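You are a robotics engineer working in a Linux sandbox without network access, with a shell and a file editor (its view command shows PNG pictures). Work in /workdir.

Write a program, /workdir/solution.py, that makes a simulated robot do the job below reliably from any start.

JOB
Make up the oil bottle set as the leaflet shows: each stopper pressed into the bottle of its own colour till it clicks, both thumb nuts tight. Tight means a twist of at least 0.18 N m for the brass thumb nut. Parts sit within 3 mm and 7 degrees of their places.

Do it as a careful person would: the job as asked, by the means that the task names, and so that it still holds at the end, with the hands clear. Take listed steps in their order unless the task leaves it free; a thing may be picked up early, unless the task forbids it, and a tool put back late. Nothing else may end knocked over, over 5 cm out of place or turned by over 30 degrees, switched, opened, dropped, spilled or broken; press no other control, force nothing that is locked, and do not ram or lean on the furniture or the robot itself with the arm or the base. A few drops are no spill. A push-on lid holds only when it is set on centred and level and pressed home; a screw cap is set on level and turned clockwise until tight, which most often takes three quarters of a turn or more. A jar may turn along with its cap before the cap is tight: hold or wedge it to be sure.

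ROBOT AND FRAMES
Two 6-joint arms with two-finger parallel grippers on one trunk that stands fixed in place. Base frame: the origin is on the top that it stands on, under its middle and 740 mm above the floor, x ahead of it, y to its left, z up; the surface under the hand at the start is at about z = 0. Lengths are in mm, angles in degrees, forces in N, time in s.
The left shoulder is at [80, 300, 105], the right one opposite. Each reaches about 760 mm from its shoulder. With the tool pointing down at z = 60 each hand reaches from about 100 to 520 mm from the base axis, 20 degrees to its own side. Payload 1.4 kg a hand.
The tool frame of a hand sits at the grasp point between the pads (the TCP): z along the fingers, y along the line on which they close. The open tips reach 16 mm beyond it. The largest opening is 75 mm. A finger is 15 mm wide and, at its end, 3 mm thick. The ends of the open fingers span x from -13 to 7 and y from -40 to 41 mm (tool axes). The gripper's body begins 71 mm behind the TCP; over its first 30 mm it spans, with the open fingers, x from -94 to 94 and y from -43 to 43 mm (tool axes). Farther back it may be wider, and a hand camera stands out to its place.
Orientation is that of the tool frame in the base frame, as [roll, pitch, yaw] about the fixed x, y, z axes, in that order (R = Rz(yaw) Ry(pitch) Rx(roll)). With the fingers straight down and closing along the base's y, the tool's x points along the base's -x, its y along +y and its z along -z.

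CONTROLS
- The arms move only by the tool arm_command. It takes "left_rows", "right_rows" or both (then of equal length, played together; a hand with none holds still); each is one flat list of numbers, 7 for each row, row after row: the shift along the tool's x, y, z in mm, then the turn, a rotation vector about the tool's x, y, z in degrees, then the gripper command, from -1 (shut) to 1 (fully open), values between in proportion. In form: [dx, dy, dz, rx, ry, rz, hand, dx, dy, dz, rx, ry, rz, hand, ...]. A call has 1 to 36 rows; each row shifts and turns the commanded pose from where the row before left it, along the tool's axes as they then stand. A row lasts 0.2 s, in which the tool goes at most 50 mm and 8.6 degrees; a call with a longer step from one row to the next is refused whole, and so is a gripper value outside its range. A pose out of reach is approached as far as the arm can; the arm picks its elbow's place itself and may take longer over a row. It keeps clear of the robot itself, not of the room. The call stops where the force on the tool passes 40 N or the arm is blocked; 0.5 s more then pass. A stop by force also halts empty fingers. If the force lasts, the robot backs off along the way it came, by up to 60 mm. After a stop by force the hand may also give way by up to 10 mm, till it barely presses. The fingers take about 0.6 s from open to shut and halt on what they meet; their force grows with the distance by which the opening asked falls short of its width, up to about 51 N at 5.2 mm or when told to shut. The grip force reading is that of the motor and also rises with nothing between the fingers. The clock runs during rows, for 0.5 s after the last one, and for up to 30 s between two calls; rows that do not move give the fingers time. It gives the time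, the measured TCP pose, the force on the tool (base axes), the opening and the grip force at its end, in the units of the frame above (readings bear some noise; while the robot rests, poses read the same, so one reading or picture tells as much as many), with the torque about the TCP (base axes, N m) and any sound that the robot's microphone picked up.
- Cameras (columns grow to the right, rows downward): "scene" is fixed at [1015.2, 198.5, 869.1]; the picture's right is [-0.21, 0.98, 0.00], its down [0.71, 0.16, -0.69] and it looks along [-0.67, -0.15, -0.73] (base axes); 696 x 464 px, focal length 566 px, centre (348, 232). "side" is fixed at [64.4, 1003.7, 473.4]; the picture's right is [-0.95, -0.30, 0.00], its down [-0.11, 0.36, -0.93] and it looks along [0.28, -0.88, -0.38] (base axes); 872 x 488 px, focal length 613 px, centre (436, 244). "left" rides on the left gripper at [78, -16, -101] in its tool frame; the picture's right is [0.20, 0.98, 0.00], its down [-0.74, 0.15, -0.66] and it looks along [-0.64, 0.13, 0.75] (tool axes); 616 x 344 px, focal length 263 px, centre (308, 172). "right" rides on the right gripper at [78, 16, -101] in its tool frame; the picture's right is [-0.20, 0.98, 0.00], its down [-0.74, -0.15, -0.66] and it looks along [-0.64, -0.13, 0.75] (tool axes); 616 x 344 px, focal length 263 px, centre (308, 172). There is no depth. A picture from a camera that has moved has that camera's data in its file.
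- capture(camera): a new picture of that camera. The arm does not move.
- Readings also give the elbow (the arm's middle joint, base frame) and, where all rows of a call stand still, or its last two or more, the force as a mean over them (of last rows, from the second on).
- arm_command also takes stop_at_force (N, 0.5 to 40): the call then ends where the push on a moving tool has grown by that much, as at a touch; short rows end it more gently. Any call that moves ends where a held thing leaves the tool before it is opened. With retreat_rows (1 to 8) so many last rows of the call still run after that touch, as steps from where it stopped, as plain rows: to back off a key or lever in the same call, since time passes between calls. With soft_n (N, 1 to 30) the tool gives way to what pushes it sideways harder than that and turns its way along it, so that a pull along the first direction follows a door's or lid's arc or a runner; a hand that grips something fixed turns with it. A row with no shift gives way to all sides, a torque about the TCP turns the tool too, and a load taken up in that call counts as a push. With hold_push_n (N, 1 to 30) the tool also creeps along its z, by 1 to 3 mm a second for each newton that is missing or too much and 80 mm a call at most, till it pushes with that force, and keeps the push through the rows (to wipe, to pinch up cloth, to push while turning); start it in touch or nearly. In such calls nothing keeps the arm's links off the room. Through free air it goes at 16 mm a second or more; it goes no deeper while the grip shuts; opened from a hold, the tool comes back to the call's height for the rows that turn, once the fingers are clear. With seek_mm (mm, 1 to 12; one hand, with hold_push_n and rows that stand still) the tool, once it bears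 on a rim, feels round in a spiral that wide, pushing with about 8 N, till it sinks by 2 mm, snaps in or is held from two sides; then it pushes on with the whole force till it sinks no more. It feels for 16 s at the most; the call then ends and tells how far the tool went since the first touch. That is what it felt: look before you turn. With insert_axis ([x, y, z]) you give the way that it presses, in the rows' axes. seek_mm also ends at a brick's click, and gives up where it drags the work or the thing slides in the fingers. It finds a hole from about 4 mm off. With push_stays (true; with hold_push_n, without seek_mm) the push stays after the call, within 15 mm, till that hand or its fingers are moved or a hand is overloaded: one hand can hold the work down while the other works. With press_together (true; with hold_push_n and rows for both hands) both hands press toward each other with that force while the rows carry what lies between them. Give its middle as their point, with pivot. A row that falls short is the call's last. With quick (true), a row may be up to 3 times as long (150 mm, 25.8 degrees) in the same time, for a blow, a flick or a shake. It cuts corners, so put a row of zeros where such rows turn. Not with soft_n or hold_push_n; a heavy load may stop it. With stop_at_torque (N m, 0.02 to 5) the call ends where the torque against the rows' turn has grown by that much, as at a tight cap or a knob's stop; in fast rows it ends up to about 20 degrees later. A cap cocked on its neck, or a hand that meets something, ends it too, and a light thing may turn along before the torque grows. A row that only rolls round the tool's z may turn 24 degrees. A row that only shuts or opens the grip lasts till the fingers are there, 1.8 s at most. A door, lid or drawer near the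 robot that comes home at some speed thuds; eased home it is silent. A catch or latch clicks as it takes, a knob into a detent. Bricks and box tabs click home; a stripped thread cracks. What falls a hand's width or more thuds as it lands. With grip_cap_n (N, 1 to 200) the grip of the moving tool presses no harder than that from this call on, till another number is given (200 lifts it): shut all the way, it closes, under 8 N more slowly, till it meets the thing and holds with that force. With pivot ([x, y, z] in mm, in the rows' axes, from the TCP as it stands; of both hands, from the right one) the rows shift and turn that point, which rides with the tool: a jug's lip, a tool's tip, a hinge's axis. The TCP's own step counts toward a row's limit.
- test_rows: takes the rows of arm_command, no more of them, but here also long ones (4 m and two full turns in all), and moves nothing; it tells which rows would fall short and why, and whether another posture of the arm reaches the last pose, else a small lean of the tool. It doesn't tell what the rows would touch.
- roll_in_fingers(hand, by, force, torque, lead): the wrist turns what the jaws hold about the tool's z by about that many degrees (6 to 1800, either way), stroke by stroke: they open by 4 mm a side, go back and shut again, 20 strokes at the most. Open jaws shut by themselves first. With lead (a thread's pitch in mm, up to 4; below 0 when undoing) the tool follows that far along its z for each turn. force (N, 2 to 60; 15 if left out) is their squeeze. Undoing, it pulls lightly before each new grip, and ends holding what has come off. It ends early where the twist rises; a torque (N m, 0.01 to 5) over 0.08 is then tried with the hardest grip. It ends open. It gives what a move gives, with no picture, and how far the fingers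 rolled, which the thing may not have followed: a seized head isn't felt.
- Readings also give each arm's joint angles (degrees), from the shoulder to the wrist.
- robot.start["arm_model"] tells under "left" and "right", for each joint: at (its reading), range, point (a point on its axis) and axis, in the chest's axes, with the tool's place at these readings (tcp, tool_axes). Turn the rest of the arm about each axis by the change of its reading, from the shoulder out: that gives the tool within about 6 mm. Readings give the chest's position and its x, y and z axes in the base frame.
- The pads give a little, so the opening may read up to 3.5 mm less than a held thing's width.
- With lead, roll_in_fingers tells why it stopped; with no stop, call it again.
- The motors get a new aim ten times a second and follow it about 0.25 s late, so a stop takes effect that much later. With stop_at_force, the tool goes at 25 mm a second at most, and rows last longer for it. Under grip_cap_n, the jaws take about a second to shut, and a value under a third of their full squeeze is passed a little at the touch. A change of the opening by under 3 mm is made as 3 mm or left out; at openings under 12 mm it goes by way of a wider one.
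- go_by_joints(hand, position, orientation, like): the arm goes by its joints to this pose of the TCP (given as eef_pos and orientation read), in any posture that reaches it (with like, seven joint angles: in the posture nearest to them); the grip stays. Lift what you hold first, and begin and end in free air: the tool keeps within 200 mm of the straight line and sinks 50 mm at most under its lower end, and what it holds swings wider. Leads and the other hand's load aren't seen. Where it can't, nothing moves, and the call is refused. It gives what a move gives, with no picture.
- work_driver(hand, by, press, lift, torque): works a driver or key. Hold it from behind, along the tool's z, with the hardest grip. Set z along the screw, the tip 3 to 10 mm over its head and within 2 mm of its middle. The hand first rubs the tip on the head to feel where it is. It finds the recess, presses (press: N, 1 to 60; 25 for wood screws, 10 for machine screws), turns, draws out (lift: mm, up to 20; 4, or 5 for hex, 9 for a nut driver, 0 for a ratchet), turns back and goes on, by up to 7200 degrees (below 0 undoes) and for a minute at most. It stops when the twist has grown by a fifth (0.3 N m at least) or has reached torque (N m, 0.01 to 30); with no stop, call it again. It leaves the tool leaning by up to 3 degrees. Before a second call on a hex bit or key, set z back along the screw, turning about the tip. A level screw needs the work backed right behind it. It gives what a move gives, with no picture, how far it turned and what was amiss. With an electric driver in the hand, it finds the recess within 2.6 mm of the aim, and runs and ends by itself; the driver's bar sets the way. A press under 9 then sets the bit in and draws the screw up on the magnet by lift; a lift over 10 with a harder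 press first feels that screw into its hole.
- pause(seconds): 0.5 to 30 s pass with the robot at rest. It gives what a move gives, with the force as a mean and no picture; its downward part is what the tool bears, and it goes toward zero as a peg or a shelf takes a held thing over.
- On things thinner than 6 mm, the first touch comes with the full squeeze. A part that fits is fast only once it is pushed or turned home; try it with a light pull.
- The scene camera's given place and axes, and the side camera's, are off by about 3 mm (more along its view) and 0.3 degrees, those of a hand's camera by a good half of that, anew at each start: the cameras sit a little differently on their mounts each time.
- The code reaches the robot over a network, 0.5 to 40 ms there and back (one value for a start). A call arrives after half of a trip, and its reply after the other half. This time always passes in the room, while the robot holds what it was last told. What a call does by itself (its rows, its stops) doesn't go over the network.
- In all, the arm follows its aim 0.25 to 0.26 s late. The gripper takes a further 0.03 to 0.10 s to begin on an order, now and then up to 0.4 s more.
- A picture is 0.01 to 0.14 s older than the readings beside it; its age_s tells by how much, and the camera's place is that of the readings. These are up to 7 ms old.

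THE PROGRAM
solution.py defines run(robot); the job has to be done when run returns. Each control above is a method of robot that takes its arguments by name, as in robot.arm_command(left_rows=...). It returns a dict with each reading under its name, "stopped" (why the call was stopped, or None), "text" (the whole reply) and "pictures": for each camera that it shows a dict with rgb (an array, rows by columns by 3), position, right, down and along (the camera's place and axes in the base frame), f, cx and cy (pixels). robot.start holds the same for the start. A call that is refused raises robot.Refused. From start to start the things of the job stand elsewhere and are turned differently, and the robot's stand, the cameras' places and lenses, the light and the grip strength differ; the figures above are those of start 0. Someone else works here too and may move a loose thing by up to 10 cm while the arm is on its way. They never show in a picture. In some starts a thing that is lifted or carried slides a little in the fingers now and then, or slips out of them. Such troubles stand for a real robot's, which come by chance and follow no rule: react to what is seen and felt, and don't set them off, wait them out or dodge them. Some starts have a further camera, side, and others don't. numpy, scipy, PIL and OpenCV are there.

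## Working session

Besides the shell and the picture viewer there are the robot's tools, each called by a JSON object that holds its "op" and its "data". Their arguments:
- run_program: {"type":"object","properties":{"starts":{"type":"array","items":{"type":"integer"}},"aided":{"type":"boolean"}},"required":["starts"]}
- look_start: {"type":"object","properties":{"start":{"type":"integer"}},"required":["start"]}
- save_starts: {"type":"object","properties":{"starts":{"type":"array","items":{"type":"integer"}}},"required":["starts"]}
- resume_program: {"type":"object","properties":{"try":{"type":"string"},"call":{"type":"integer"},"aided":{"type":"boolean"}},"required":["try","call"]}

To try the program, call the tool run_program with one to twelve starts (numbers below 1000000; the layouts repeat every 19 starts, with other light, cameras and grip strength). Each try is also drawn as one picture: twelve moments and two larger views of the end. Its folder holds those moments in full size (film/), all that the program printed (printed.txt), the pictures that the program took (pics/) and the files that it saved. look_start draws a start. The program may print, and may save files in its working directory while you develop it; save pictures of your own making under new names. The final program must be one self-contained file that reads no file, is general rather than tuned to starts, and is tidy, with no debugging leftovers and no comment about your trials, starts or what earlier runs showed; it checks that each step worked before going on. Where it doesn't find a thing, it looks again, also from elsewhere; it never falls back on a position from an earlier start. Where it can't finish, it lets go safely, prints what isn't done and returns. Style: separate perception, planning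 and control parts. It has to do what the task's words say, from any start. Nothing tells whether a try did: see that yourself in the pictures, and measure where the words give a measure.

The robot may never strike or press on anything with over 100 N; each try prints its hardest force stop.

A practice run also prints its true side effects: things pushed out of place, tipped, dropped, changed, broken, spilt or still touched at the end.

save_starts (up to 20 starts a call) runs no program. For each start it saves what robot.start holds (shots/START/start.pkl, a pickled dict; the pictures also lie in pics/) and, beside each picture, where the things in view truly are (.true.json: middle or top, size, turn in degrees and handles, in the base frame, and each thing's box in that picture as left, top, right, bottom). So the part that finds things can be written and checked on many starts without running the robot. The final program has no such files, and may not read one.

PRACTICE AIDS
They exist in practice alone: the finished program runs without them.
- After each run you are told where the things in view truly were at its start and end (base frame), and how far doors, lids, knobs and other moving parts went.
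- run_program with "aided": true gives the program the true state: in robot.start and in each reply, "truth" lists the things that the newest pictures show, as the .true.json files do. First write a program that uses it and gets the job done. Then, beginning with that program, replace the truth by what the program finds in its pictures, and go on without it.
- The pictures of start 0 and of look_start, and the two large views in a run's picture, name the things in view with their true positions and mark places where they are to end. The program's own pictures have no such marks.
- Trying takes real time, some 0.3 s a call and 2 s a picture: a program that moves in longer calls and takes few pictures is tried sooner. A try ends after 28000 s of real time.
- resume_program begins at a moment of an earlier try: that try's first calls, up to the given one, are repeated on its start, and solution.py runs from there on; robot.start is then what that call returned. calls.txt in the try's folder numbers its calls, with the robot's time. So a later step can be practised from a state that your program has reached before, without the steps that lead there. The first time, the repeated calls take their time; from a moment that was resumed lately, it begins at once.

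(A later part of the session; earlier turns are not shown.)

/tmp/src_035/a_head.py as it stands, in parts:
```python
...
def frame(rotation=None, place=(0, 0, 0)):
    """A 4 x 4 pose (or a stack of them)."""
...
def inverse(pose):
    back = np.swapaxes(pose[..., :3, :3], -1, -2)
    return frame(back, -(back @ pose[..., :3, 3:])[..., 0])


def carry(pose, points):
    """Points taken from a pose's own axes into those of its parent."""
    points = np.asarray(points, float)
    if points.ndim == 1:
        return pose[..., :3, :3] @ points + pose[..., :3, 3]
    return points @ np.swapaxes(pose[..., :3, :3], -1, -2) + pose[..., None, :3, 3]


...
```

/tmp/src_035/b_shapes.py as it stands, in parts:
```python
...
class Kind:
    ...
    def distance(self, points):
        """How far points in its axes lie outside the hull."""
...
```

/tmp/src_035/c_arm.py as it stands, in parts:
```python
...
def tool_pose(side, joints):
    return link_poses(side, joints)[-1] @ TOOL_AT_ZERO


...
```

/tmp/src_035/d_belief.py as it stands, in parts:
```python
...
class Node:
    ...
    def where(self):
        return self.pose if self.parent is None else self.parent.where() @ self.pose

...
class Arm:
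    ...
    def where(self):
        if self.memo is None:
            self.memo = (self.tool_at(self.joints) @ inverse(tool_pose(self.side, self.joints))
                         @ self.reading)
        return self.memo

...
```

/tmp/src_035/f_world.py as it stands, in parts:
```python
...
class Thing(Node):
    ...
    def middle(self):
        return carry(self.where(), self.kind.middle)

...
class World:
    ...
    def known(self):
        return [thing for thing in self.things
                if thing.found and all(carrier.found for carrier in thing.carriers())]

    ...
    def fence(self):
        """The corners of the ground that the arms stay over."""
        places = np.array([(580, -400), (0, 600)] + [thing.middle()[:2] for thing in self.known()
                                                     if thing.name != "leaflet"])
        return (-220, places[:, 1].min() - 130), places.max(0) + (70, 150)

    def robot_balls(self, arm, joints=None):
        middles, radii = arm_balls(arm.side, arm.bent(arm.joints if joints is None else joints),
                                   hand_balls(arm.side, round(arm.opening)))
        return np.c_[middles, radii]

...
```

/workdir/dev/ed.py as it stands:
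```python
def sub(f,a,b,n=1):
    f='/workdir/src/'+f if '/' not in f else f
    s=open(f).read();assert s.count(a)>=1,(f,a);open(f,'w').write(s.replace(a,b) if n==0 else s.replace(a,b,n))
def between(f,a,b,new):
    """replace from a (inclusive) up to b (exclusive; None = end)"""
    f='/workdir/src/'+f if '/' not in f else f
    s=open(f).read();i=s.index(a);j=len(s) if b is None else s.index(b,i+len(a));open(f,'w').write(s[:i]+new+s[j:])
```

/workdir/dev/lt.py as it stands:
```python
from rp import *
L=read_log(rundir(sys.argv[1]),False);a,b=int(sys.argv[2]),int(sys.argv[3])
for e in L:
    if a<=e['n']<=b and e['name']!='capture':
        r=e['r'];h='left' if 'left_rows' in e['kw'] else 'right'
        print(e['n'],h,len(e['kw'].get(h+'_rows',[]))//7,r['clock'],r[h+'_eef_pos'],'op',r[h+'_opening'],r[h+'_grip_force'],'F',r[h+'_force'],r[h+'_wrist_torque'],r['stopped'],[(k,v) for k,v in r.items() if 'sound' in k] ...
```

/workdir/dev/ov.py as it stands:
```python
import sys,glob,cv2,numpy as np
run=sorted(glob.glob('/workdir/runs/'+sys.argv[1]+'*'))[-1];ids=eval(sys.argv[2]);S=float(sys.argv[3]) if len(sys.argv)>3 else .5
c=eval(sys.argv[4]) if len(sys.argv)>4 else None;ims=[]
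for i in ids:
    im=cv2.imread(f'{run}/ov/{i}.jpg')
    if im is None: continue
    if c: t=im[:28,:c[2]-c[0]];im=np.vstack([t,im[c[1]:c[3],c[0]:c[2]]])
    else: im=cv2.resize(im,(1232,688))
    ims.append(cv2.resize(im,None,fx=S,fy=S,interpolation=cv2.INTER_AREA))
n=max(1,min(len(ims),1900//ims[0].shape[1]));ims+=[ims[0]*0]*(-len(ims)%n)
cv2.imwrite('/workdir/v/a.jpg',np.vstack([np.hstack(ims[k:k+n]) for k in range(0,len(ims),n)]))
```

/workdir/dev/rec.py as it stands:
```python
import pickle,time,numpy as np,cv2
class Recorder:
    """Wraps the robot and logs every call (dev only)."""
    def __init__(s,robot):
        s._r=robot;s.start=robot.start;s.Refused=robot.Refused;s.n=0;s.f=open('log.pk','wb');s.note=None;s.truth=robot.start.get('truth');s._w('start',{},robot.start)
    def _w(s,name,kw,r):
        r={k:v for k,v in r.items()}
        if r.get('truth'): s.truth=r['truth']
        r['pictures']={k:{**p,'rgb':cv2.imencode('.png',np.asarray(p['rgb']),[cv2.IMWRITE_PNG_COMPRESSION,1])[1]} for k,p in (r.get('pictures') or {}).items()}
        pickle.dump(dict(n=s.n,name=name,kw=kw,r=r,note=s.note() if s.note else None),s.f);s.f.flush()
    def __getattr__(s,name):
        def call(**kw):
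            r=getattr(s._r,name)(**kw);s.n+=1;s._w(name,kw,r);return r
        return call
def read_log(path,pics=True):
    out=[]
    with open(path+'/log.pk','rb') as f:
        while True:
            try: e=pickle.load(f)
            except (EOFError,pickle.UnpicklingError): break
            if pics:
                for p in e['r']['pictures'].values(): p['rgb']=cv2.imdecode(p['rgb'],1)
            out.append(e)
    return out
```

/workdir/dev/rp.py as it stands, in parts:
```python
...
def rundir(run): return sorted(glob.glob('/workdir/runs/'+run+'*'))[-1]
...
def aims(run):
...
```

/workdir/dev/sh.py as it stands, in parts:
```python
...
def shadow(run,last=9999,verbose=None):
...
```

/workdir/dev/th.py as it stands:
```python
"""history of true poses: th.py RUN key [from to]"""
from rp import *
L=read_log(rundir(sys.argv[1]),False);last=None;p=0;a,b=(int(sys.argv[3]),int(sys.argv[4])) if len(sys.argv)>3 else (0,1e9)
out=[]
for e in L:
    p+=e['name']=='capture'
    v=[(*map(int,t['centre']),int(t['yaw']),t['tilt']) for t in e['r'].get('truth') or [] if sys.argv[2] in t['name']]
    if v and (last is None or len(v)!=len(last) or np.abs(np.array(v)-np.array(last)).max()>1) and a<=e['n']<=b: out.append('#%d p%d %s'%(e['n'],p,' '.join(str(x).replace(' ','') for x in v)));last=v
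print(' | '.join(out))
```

View /workdir/v/a.jpg

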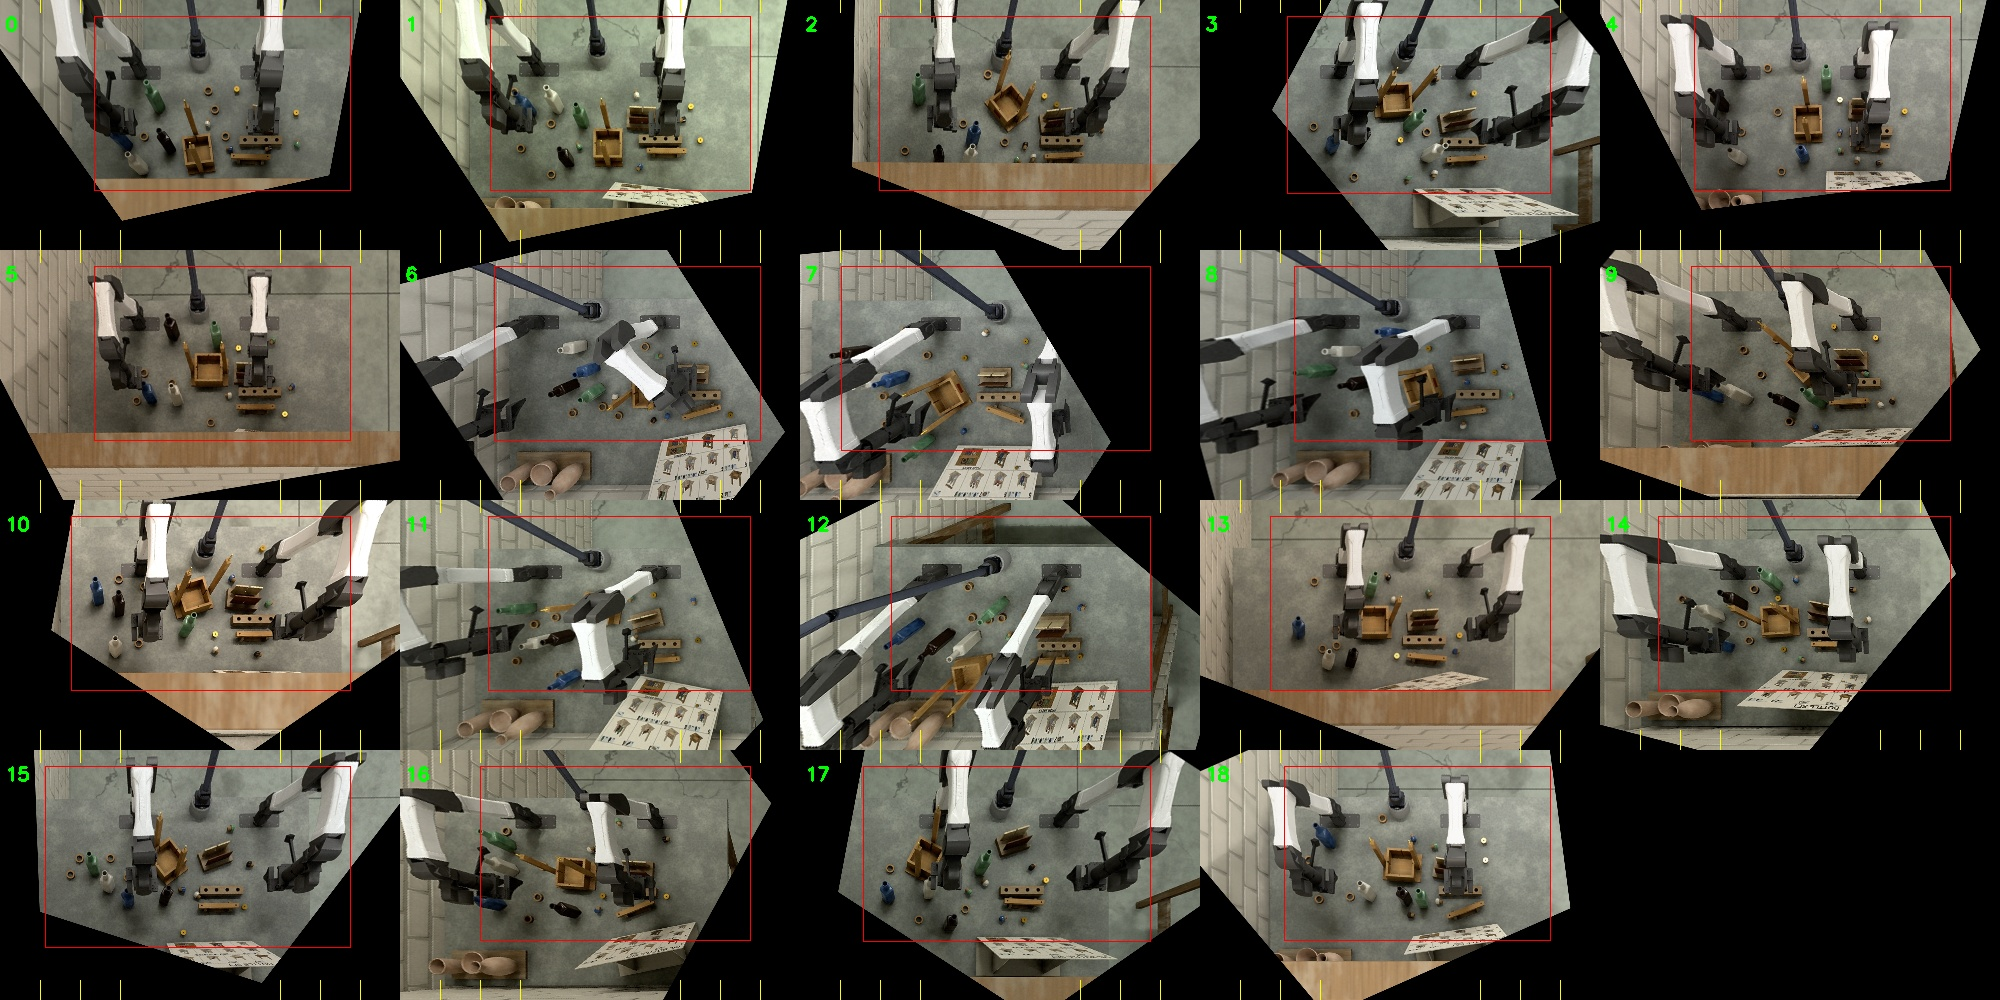

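```bash
cd /workdir && cat > /tmp/e.py <<'EOF'
import sys; sys.path.insert(0,'/workdir/dev')
from ed import *
between('f_world.py','    def fence(self)','    def robot_balls','''    def fence(self):
        """The corners of the ground that the arms stay over: a little more than the things take
        up, as a wall may stand beside them."""
        places = np.array([(580, -300), (0, 0)] + [thing.middle()[:2] for thing in self.known()
                                                   if thing.name != "leaflet"])
        low, high = places.min(0), places.max(0)
        return ((-220, min(low[1] - 130, (low[1] + high[1]) / 2 - 590)),
                (high[0] + 70, max(high[1], 600) + 150))

''')
EOF
python /tmp/e.py; head -8 runs/035_start27/say.txt | cut -c1-170; cat > /tmp/q.py <<'EOF'
import sys; sys.path.insert(0,'/workdir/dev')
from sh import *
for run,a,b in (('035_start27',12,21),('035_start25',38,47),('035_start26',498,506)):
  print(run)
  for n,h,Q,q,F,T,r in aims(run):
    if a<=n<=b: print(n,h,len(Q),'cmd',tool_pose(SIDES[h],Q[-1])[:3,3].round(),(Q[-1]/RAD).round(),'now-cmd',((q-Q[-1])/RAD).round(1),r[h+'_eef_pos'],F,r[h+'_opening'])
EOF
python /tmp/q.py; grep -A3 "== blue stopper" runs/035_start26/say.txt | head -5; python dev/ov.py 035_start27 "[5,6,7,8]" 0.38
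```

```text
92 #9 p4 stand [250.0 0.0 0.0] -90.00000000000001
111 #12 p5 == caddy left 0.7 to None [250.0 0.0 0.0] hold [0.0 0.0 180.0 25.0 -62.5 36.0]
121 #20 p8 SETBACK the left hand doesn't get to the caddy
175 #33 p14 stand [250.0 0.0 0.0] -90.00000000000001
192 #35 p15 == caddy right 1.1 to None [250.0 0.0 0.0] hold [39.0 -0.0 175.7 -22.2 62.5 35.4]
203 #43 p18 gripped caddy opening 10.9
214 #47 p20    miss [1.7 0.1 -0.0 -2.1 10.1 40.0] F [0.4 0.7 -3.9]
218 #49 p21    miss [1.4 0.5 0.4 -4.2 5.9 2.2] F [1.2 0.7 -2.8]
035_start27
13 left 4 cmd [377. 124. 261.] [-10.  -7.   7. -35. -28.  85.] now-cmd [ 0.3 -0.2  0.2 -0.1  0.1 -0.3] [377.5, 126.0, 260.6] [-0.1 -0.6  0. ] 27.1
14 left 17 cmd [335. 183.  91.] [-17.  15.   6. -20.  -1.  37.] now-cmd [ 0.1 -0.6  0.4 -0.3 -0.1  0.2] [335.1, 182.7, 92.3] [0.5 1.4 1. ] 27.1
16 left 13 cmd [335. 181.  67.] [-18.  16.  10. -25.  -1.  37.] now-cmd [ 0.1 -0.2  0.1 -0.3 -0.   0.2] [336.3, 181.2, 68.0] [ 0.5  0.2 -0.1] 27.1
18 left 11 cmd [335. 181.  37.] [-18.  17.  15. -31.  -1.  37.] now-cmd [ 0.1 -2.8 -2.7  1.6 -0.1  0. ] [344.8, 178.0, 62.1] [ 1.3  1.  15.2] 27.1
20 left 9 cmd [336. 182.  37.] [-17.  18.  15. -31.  -1.  36.] now-cmd [-0.  -3.  -2.6  1.8 -0.4  0.3] [344.9, 178.4, 62.2] [ 1.8 -0.1 13.8] 27.1
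21 left 4 cmd [345. 179.  61.] [-17.  15.  12. -29.  -2.  36.] now-cmd [ 0.2 -0.4 -0.1  0.1 -0.3 -0.1] [345.0, 179.1, 63.1] [-1.3  0.1  0.4] 27.1
035_start25
39 left 4 cmd [305. 235. 213.] [  2. -21.  17. -21. -13.  58.] now-cmd [-0.4  0.2 -0.4  0.2  0.5  0.2] [305.0, 234.3, 213.5] [0.8 1.1 0.4] 27.0
40 left 14 cmd [334. 281.  91.] [  4.   1.  21. -22.   2.  89.] now-cmd [-0.3 -0.1  0.3  0.  -0.1  0.2] [332.1, 279.0, 90.6] [-1.2 -0.6 -1.3] 27.0
42 left 13 cmd [335. 281.  67.] [  4.   2.  25. -27.   2.  89.] now-cmd [-0.2 -0.1  0.   0.   0.1  0.2] [334.5, 280.4, 67.4] [-1.7  0.1 -2.4] 27.0
44 left 11 cmd [334. 281.  37.] [  4.   4.  30. -34.   2.  89.] now-cmd [-0.1 -2.5 -2.8  0.4 -0.  -0.2] [350.8, 281.4, 60.6] [-0.9  1.6 13.1] 27.2
46 left 9 cmd [333. 281.  35.] [  4.   4.  31. -34.   2.  89.] now-cmd [ 0.  -2.9 -2.8  0.2 -0.3 -0.2] [350.7, 281.9, 60.6] [-1.5  0.9 12.4] 27.0
47 left 4 cmd [350. 282.  59.] [  4.   2.  28. -34.   2.  89.] now-cmd [-0.2 -0.2 -0.4  0.3  0.1  0.2] [351.5, 281.4, 61.8] [-0.7  0.6 -0.2] 27.0
035_start26
499 left 36 cmd [273. 367. 415.] [ 17. -23. -26. -12.   0.   0.] now-cmd [ 0.7  0.3 -0.5  0.1 -0.6 -0.2] [272.9, 368.9, 416.7] [ 0.4 -1.  -1.9] 34.6
500 left 5 cmd [253. 370. 413.] [ 20. -25. -25. -10.  -0.   0.] now-cmd [-0.2  0.1 -0.1 -0.3  0.2  0.2] [254.6, 370.6, 413.7] [-0.2 -1.6  0. ] 34.6
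501 right 20 cmd [ 565. -150.   94.] [ 18.  46. -41. -31. -12. -25.] now-cmd [-0.  -0.6  0.2 -0.2  0.  -0.1] [565.4, -150.1, 98.9] [1.7 0.8 0.9] 74.8
503 right 4 cmd [ 565. -150.   94.] [ 18.  46. -41. -31. -12. -25.] now-cmd [ 0.  -0.4  0.1 -0.   0.1 -0.1] [565.1, -149.7, 97.6] [-1.4 -0.9 -0.9] 39.8
504 right 8 cmd [ 579. -171.   70.] [ 19.  57. -56. -18. -28. -50.] now-cmd [-0.2  0.4 -1.6  0.9  0.5  0.2] [579.4, -171.8, 72.7] [-2.7 -1.  -0.4] 39.8
904 #502 p237 == blue stopper right 7.8 to blue bottle [0.0 0.0 128.0] hold [-55.6 0.0 171.2 -2.7 0.0 13.4]
906 #505 p238 SETBACK that is out of the right arm's reach
926 #518 p245 == blue stopper right 7.5 to blue bottle [0.0 0.0 128.0] hold [0.0 -66.0 0.0 -5.9 0.0 9.5]
931 #526 p248 gripped blue stopper opening 25.5
957 #537 p254    miss [-0.1 -0.3 0.0 1.2 0.6 39.7] F [-0.2 0.2 -0.4]
```

View /workdir/v/a.jpg

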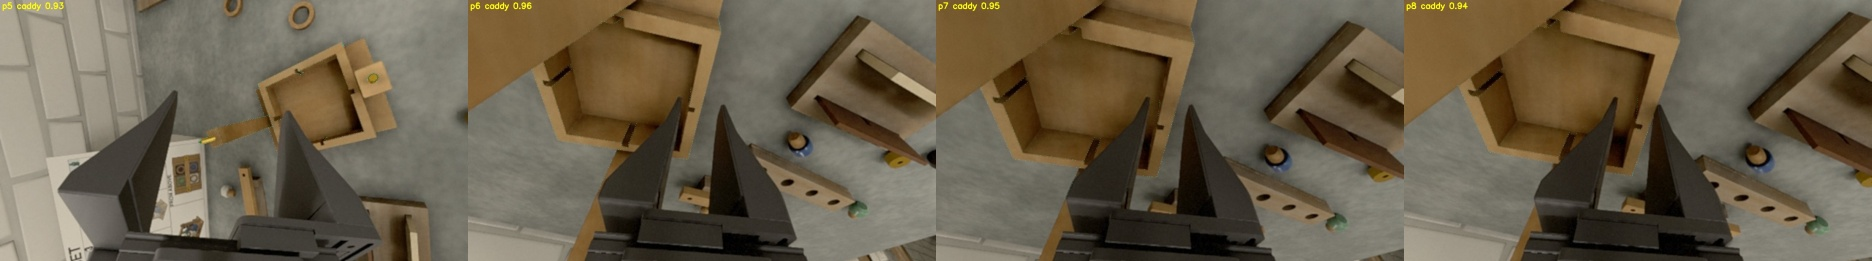

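```bash
cd /workdir && cat > /tmp/q.py <<'EOF'
import sys; sys.path.insert(0,'/workdir/dev')
from sh import *
for run,p in (('035_start27',8),('035_start25',18)):
    k,_=shadow(run,p);w=k.world;a=w.arms['left'];T=inverse(a.where())@w['caddy'].where()
    for x in STUDS: print(run,'post top',carry(T,np.array([(x+i*8.7,j*10.5,184.2) for i in(-1,1) for j in (-1,1)])).round().tolist(),'stud',carry(T,(x,0,209)).round())
    b=w.robot_balls(a);d=w['caddy'].kind.distance(carry(inverse(w['caddy'].where()),b[:,:3]))-b[:,3];o=np.argsort(d)[:40];o=[i for i in o if b[i,3]>5][:3];print([(i-LINK_COUNT,d[i].round(),carry(inverse(a.where()),b[i,:3]).round(),b[i,3]) for i in o])
L=read_log(rundir('035_start25'),False);P=[e['r']['pictures'] for e in L if e['name']=='capture']
# close views of the left hand from the right hand's camera
L=read_log(rundir('035_start26'),False);last=None;out=[]
for e in L:
    if e['name']=='arm_command': last=e['r']
    elif e['name']=='capture' and last and e['kw']['camera'] in SIDES:
        c=e['kw']['camera'];o='left' if c=='right' else 'right';d=e['r']['pictures'][c];R=np.array([d['right'],d['down'],d['along']])
        T=frame(Rotation.from_euler('xyz',last[o+'_orientation'],degrees=True).as_matrix(),last[o+'_eef_pos']);X=R@(carry(T,(70,0,-120))-d['position'])
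        if 100<X[2]<330 and abs(X[0])<.7*X[2] and -.5<X[1]/X[2]<.2: out.append((e['n'],d))
print(len(out));ims=[cv2.imdecode(d['rgb'],1)[...,::-1] for n,d in out[::max(1,len(out)//6)][:6]];ims+=[ims[0]*0]*(6-len(ims))
cv2.imwrite('/workdir/v/a.jpg',np.vstack([np.hstack(ims[:3]),np.hstack(ims[3:])]))
EOF
python /tmp/q.py
```

```text
035_start27 post top [[-115.0, -52.0, -115.0], [-115.0, -73.0, -114.0], [-98.0, -52.0, -116.0], [-97.0, -73.0, -115.0]] stud [-108.  -63. -140.]
035_start27 post top [[49.0, -50.0, -123.0], [49.0, -71.0, -123.0], [66.0, -49.0, -124.0], [66.0, -70.0, -124.0]] stud [  56.  -61. -148.]
[(np.int64(-2), np.float64(-12.0), array([-105.,  -44., -165.]), np.float64(42.0)), (np.int64(-3), np.float64(0.0), array([ -89.,  -32., -165.]), np.float64(42.0)), (np.int64(19), np.float64(4.0), array([-85., -34., -75.]), np.float64(15.0))]
035_start25 post top [[-68.0, -46.0, -120.0], [-68.0, -67.0, -118.0], [-51.0, -46.0, -120.0], [-51.0, -67.0, -118.0]] stud [ -59.  -58. -143.]
035_start25 post top [[96.0, -46.0, -120.0], [96.0, -67.0, -118.0], [113.0, -46.0, -120.0], [113.0, -67.0, -118.0]] stud [ 105.  -59. -144.]
[(np.int64(-2), np.float64(-15.0), array([ -47.,  -68., -167.]), np.float64(42.0)), (np.int64(-3), np.float64(-15.0), array([ -46.,  -48., -167.]), np.float64(42.0)), (np.int64(20), np.float64(-3.0), array([-60., -30., -77.]), np.float64(15.0))]
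50
```

View /workdir/v/a.jpg

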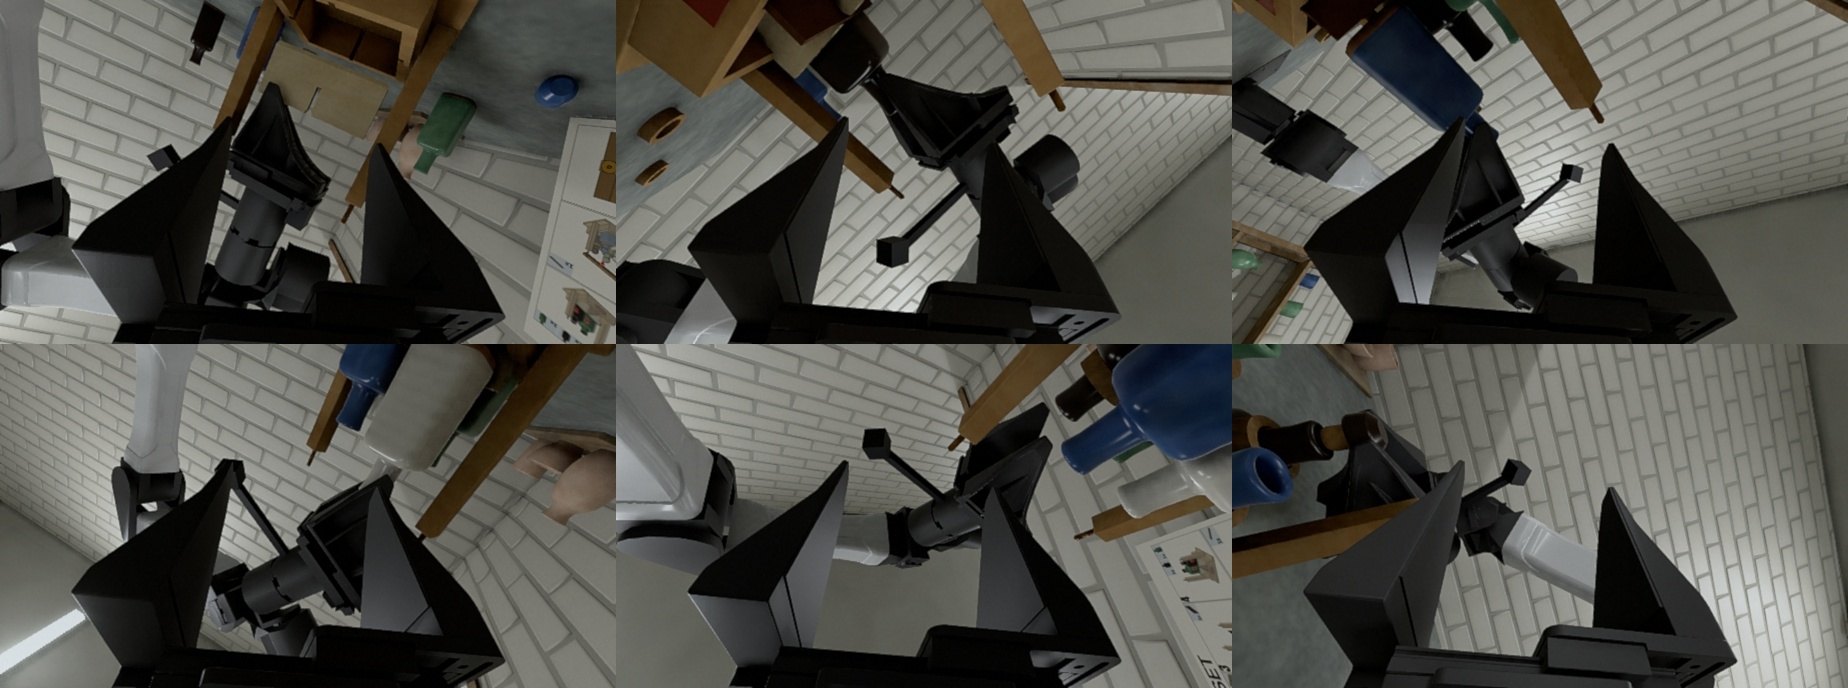

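```bash
cd /workdir && awk '/== white stopper/{f=1} f' runs/035_start25/say.txt | head -14 | cut -c1-150; python dev/th.py 035_start25 "white stopper"; python dev/th.py 035_start21 "white oil" 240 300;  python dev/th.py 035_start21 "collar" 360 400 | cut -c1-700; python dev/th.py 035_start21 "nut" 830 900; python dev/lt.py 035_start21 255 262 | cut -c1-200
```

```text
1098 #627 p292 == white stopper right 16.1 to white bottle [0.0 0.0 128.0] hold [0.0 -78.0 0.0 -6.1 0.0 8.3]
1110 #638 p296 gripped white stopper opening 26.0
1133 #643 p298    miss [-0.4 -0.4 0.1 -40.1 -0.3 14.6] F [-0.3 0.8 0.6]
1136 #645 p299    miss [0.0 -0.2 0.4 -3.2 1.0 1.3] F [-0.2 -0.2 3.4]
1136 #645 p299   down 3.4
1142 #651 p301 == white stopper right 8.4 to white bottle [0.0 0.0 128.0] hold [0.0 -60.0 0.0 -5.7 0.0 10.1]
1148 #659 p304 gripped white stopper opening 25.7
1170 #670 p310    miss [-0.4 -0.2 0.3 -0.5 -0.7 39.0] F [1.3 -0.6 -0.2]
1175 #674 p312    miss [-0.3 0.1 -0.1 -1.4 0.2 18.9] F [0.1 0.0 -0.5]
1179 #677 p314    miss [-0.1 0.3 0.3 -0.7 -0.1 7.0] F [-0.3 -0.4 -1.2]
1179 #677 p314   gate 16 0 height 7.0
1183 #680 p316    miss [0.1 -1.4 0.3 2.5 -0.0 3.1] F [-0.7 -1.6 2.1]
1183 #680 p316   down 3.1
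1188 #681 p316   pressed 11 [] [169.0 46.6 155.7] [-1.0 -1.1 0.5]

#240 p114 (519,-159,64,132,0) | #258 p120 (519,-160,116,132,0) | #260 p121 (499,-130,64,134,0) | #284 p132 (498,-130,115,134,0) | #286 p133 (132,-84,250,-148,14) | #287 p133 (120,-103,174,-149,12) | #289 p134 (169,4,152,-139,1) | #295 p138 (170,5,133,-140,1) | #299 p140 (171,4,118,-140,1)
#360 p169 (255,-1,106,-12,0) (460,-474,6,-110,0) (324,-186,6,84,0) (81,-64,6,-173,0) | #374 p174 (255,-1,106,-12,0) (458,-474,39,-110,1) (324,-186,6,84,0) (81,-64,6,-173,0) | #376 p175 (255,-1,106,-12,0) (452,-101,6,-11,0) (324,-186,6,84,0) (81,-64,6,-173,0) | #378 p176 (452,-101,6,-11,0) (324,-186,6,84,0) (81,-64,6,-173,0) | #379 p177 (255,-1,106,-12,0) (452,-101,6,-11,0) (324,-186,6,84,0) (81,-64,6,-173,0)
#830 p381 (231,275,8,94,0) (190,215,8,-27,0) | #845 p387 (231,276,8,98,0) (190,215,8,-27,0) | #869 p398 (231,276,8,98,0) (191,215,8,-22,0) | #870 p398 (231,276,8,98,0) (191,215,46,-21,0) | #872 p399 (231,276,8,98,0) (108,84,248,-122,11) | #874 p400 (231,276,8,98,0) (157,65,239,-117,0) | #880 p404 (231,276,8,98,0) (161,65,221,-116,1) | #887 p408 (231,276,8,98,0) (159,64,221,-117,1) | #890 p410 (231,276,8,98,0) (159,64,211,-117,0)
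256 right 7 496.4 [518.3, -160.7, 113.0] op 39.8 0.0 F [-2.3, -1.1, -1.4] [-0.02, -0.04, 0.06] None [] 
257 right 4 497.9 [518.7, -161.8, 113.3] op 24.2 54.8 F [-0.6, 0.3, -0.3] [-0.05, -0.03, 0.02] None [] 
258 right 12 500.9 [517.9, -162.4, 164.5] op 24.2 54.8 F [-5.8, -1.5, -6.2] [0.04, -0.03, -0.02] None [] 
260 right 36 503.5 [478.9, -104.1, 207.4] op 0.0 42.7 F [-0.5, -0.6, -0.2] [0.04, -0.01, 0.0] stopped in row 8 (right hand): the held thing left the tool; the commanded pose is now the measured one []
261 right 0 504.2 [479.0, -104.3, 207.5] op 0.0 42.5 F [-0.8, -0.2, -0.7] [0.04, 0.01, 0.0] None [] 
```

```bash
cd /workdir && grep -c "left the tool" runs/0[23]*/say.txt 2>/dev/null | grep -v ":0"; cat > dev/mv.py <<'EOF'
"""things that moved on the table with no hand near"""
from rp import *
for d in sorted(sum([glob.glob('/workdir/runs/'+a+'*') for a in sys.argv[1:]],[])):
    try: L=read_log(d,False)
    except Exception: continue
    seen={};hands=[];out=[]
    for e in L:
        r=e['r']
        if 'left_eef_pos' in r: hands.append((e['n'],r['left_eef_pos'],r['right_eef_pos']))
        for t in r.get('truth') or []:
            key=t['name']+str(t.get('id',''));c=np.array(t['centre'],float)
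            if 'collar' in key or 'nut' in key:
                S_=seen.setdefault(key+'s',[])
                if c[2]<12 and S_ and min(np.linalg.norm(c-x) for x in S_)>12 and e['n']>12 and min(np.linalg.norm(np.array([h[1:] for h in hands]).reshape(-1,3)-c,axis=1))>60: out.append('#%d new %s %s'%(e['n'],key[-6:],c))
                S_.append(c);continue
            if key in seen:
                n0,c0=seen[key]
                if np.linalg.norm(c-c0)>8:
                    H=np.array([h[1:] for h in hands if h[0]>=n0-3]).reshape(-1,3)
                    if len(H) and np.linalg.norm((H-c0)[:,:2],axis=1).min()>90 and abs(c[2]-c0[2])<3: out.append('#%d-%d %s %s->%s'%(n0,e['n'],key,c0,c))
            seen[key]=(e['n'],c)
    print(d[-11:],len(L),*out[:4])
EOF
python dev/mv.py 03
```

```text
runs/026_start11/say.txt:2
runs/035_start21/say.txt:6
030_start11 1066 #436-437 blue oil bottle [275.  34.  74.]->[275.  -6.  74.] #578 new mb nut [422. 441.   8.] #960-961 green oil bottle [209. -67.  74.]->[ 253. -172.   74.] #960-961 white oil bottle [270. -67.  74.]->[ 313. -165.   74.]
031_start11 408
032_start11 1205
033_start22 1044 #281 new collar [ 275. -333.    6.] #283 new collar [ 259. -337.    6.]
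033_start24 542
034_start19 1172 #372 new collar [ 437. -256.    6.] #374 new collar [ 472. -239.    6.] #928 new mb nut [-325. -457. -718.] #929 new mb nut [-616. -331. -728.]
034_start20 1044
034_start21 698 #287 new collar [ 506. -450.    6.]
034_start23 388
035_start21 1288 #376 new collar [ 452. -101.    6.]
035_start25 1193
035_start26 1085
035_start27 825
```

```bash
cd /workdir && python dev/th.py 033_start22 collar 0 300 | tr '|' '\n' | tail -5; grep -E "^[0-9]+ #2[678][0-9] " runs/033_start22/say.txt | grep -v miss | cut -c1-110 | tail -4; python dev/th.py 034_start19 collar 340 390| tr '|' '\n' | tail -5;  grep -E "^[0-9]+ #3[67][0-9] " runs/034_start19/say.txt | grep -v miss| cut -c1-110; grep -B3 "left the tool" runs/026_start11/say.txt | cut -c1-140 | head -5; ls runs/035_start21; tail -5 runs/035_start21/calls.txt | cut -c1-150
```

```text
 #293 p122 (581,-230,6,-161,0) (245,-8,107,-118,0) (261,-338,41,157,0) (247,-66,107,-117,0) 
 #295 p123 (581,-230,6,-161,0) (245,-8,107,-118,0) (308,-270,129,-110,24) (247,-66,107,-117,0) 
 #296 p123 (581,-230,6,-161,0) (245,-8,107,-118,0) (250,-52,260,62,24) (247,-66,107,-117,0) 
 #297 p123 (581,-230,6,-161,0) (245,-8,107,-118,0) (197,-55,181,91,4) (247,-66,107,-117,0) 
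 #299 p124 (581,-230,6,-161,0) (245,-8,107,-118,0) (192,-69,167,86,1) (247,-66,107,-117,0)
477 #273 p116   gate 33.5 height 24.2
479 #275 p117   down -2.3
483 #279 p118 released collar 0.94 [0.1 0.0 -0.0 -0.6 -0.9 -1.0]
489 #282 p119 == collar right 4.4 to blue bottle [0.0 0.0 94.5] hold [9.2 7.0 -104.7 -0.1 -0.4 15.6]
 #363 p169 (387,126,6,-111,0) (307,-116,135,-108,3) (386,-281,6,-167,0) (254,-97,106,-124,0) 
 #365 p170 (387,126,6,-111,0) (308,-116,113,-107,1) (386,-281,6,-167,0) (254,-97,106,-124,0) 
 #368 p171 (387,126,6,-111,0) (308,-116,106,-107,0) (386,-281,6,-167,0) (254,-97,106,-124,0) 
 #372 p172 (387,126,6,-111,0) (308,-116,106,-107,0) (437,-256,6,-158,0) (254,-97,106,-124,0) 
 #374 p173 (387,126,6,-111,0) (308,-116,106,-107,0) (472,-239,6,-159,0) (254,-97,106,-124,0)
608 #364 p170   gate 33.5 height 24.2
611 #366 p171   down -2.5
615 #370 p172 released collar 0.87 [-0.1 -0.0 0.0 -1.4 0.0 -2.5]
622 #373 p173 == collar right 4.9 to blue bottle [0.0 0.0 94.5] hold [3.3 -4.3 74.9 -0.4 -1.6 15.4]
628 #378 p176 SETBACK the collar isn't where it was
482 #335 p201   felt
482 #335 p201   gate 16 height 16.4
482 #335 p201 SETBACK the green stopper doesn't go in
503 #346 p207 stopped in row 4 (left hand): the held thing left the tool; the commanded pose is now the measured one
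503 #346 p207 SETBACK the left arm was stopped in row 4 (left hand): the held thing left the tool; the commanded pose is now the measured on
calls.txt
events2.pk
film
film.png
log.pk
ov
pics
printed.txt
say.txt
solution.py
state_1070_16.pkl
state_114_2.pkl
state_156_3.pkl
state_197_4.pkl
state_244_5.pkl
state_30_0.pkl
state_313_6.pkl
state_356_7.pkl
state_429_8.pkl
state_466_9.pkl
state_503_10.pkl
state_547_11.pkl
state_592_12.pkl
state_69_1.pkl
state_753_13.pkl
state_796_14.pkl
state_832_15.pkl
state_9_s.pkl
1283 2443.3 s arm_command
1284 2443.3 s capture
1285 2443.3 s capture
1286 2443.4 s capture
1287 2443.4 s capture
```

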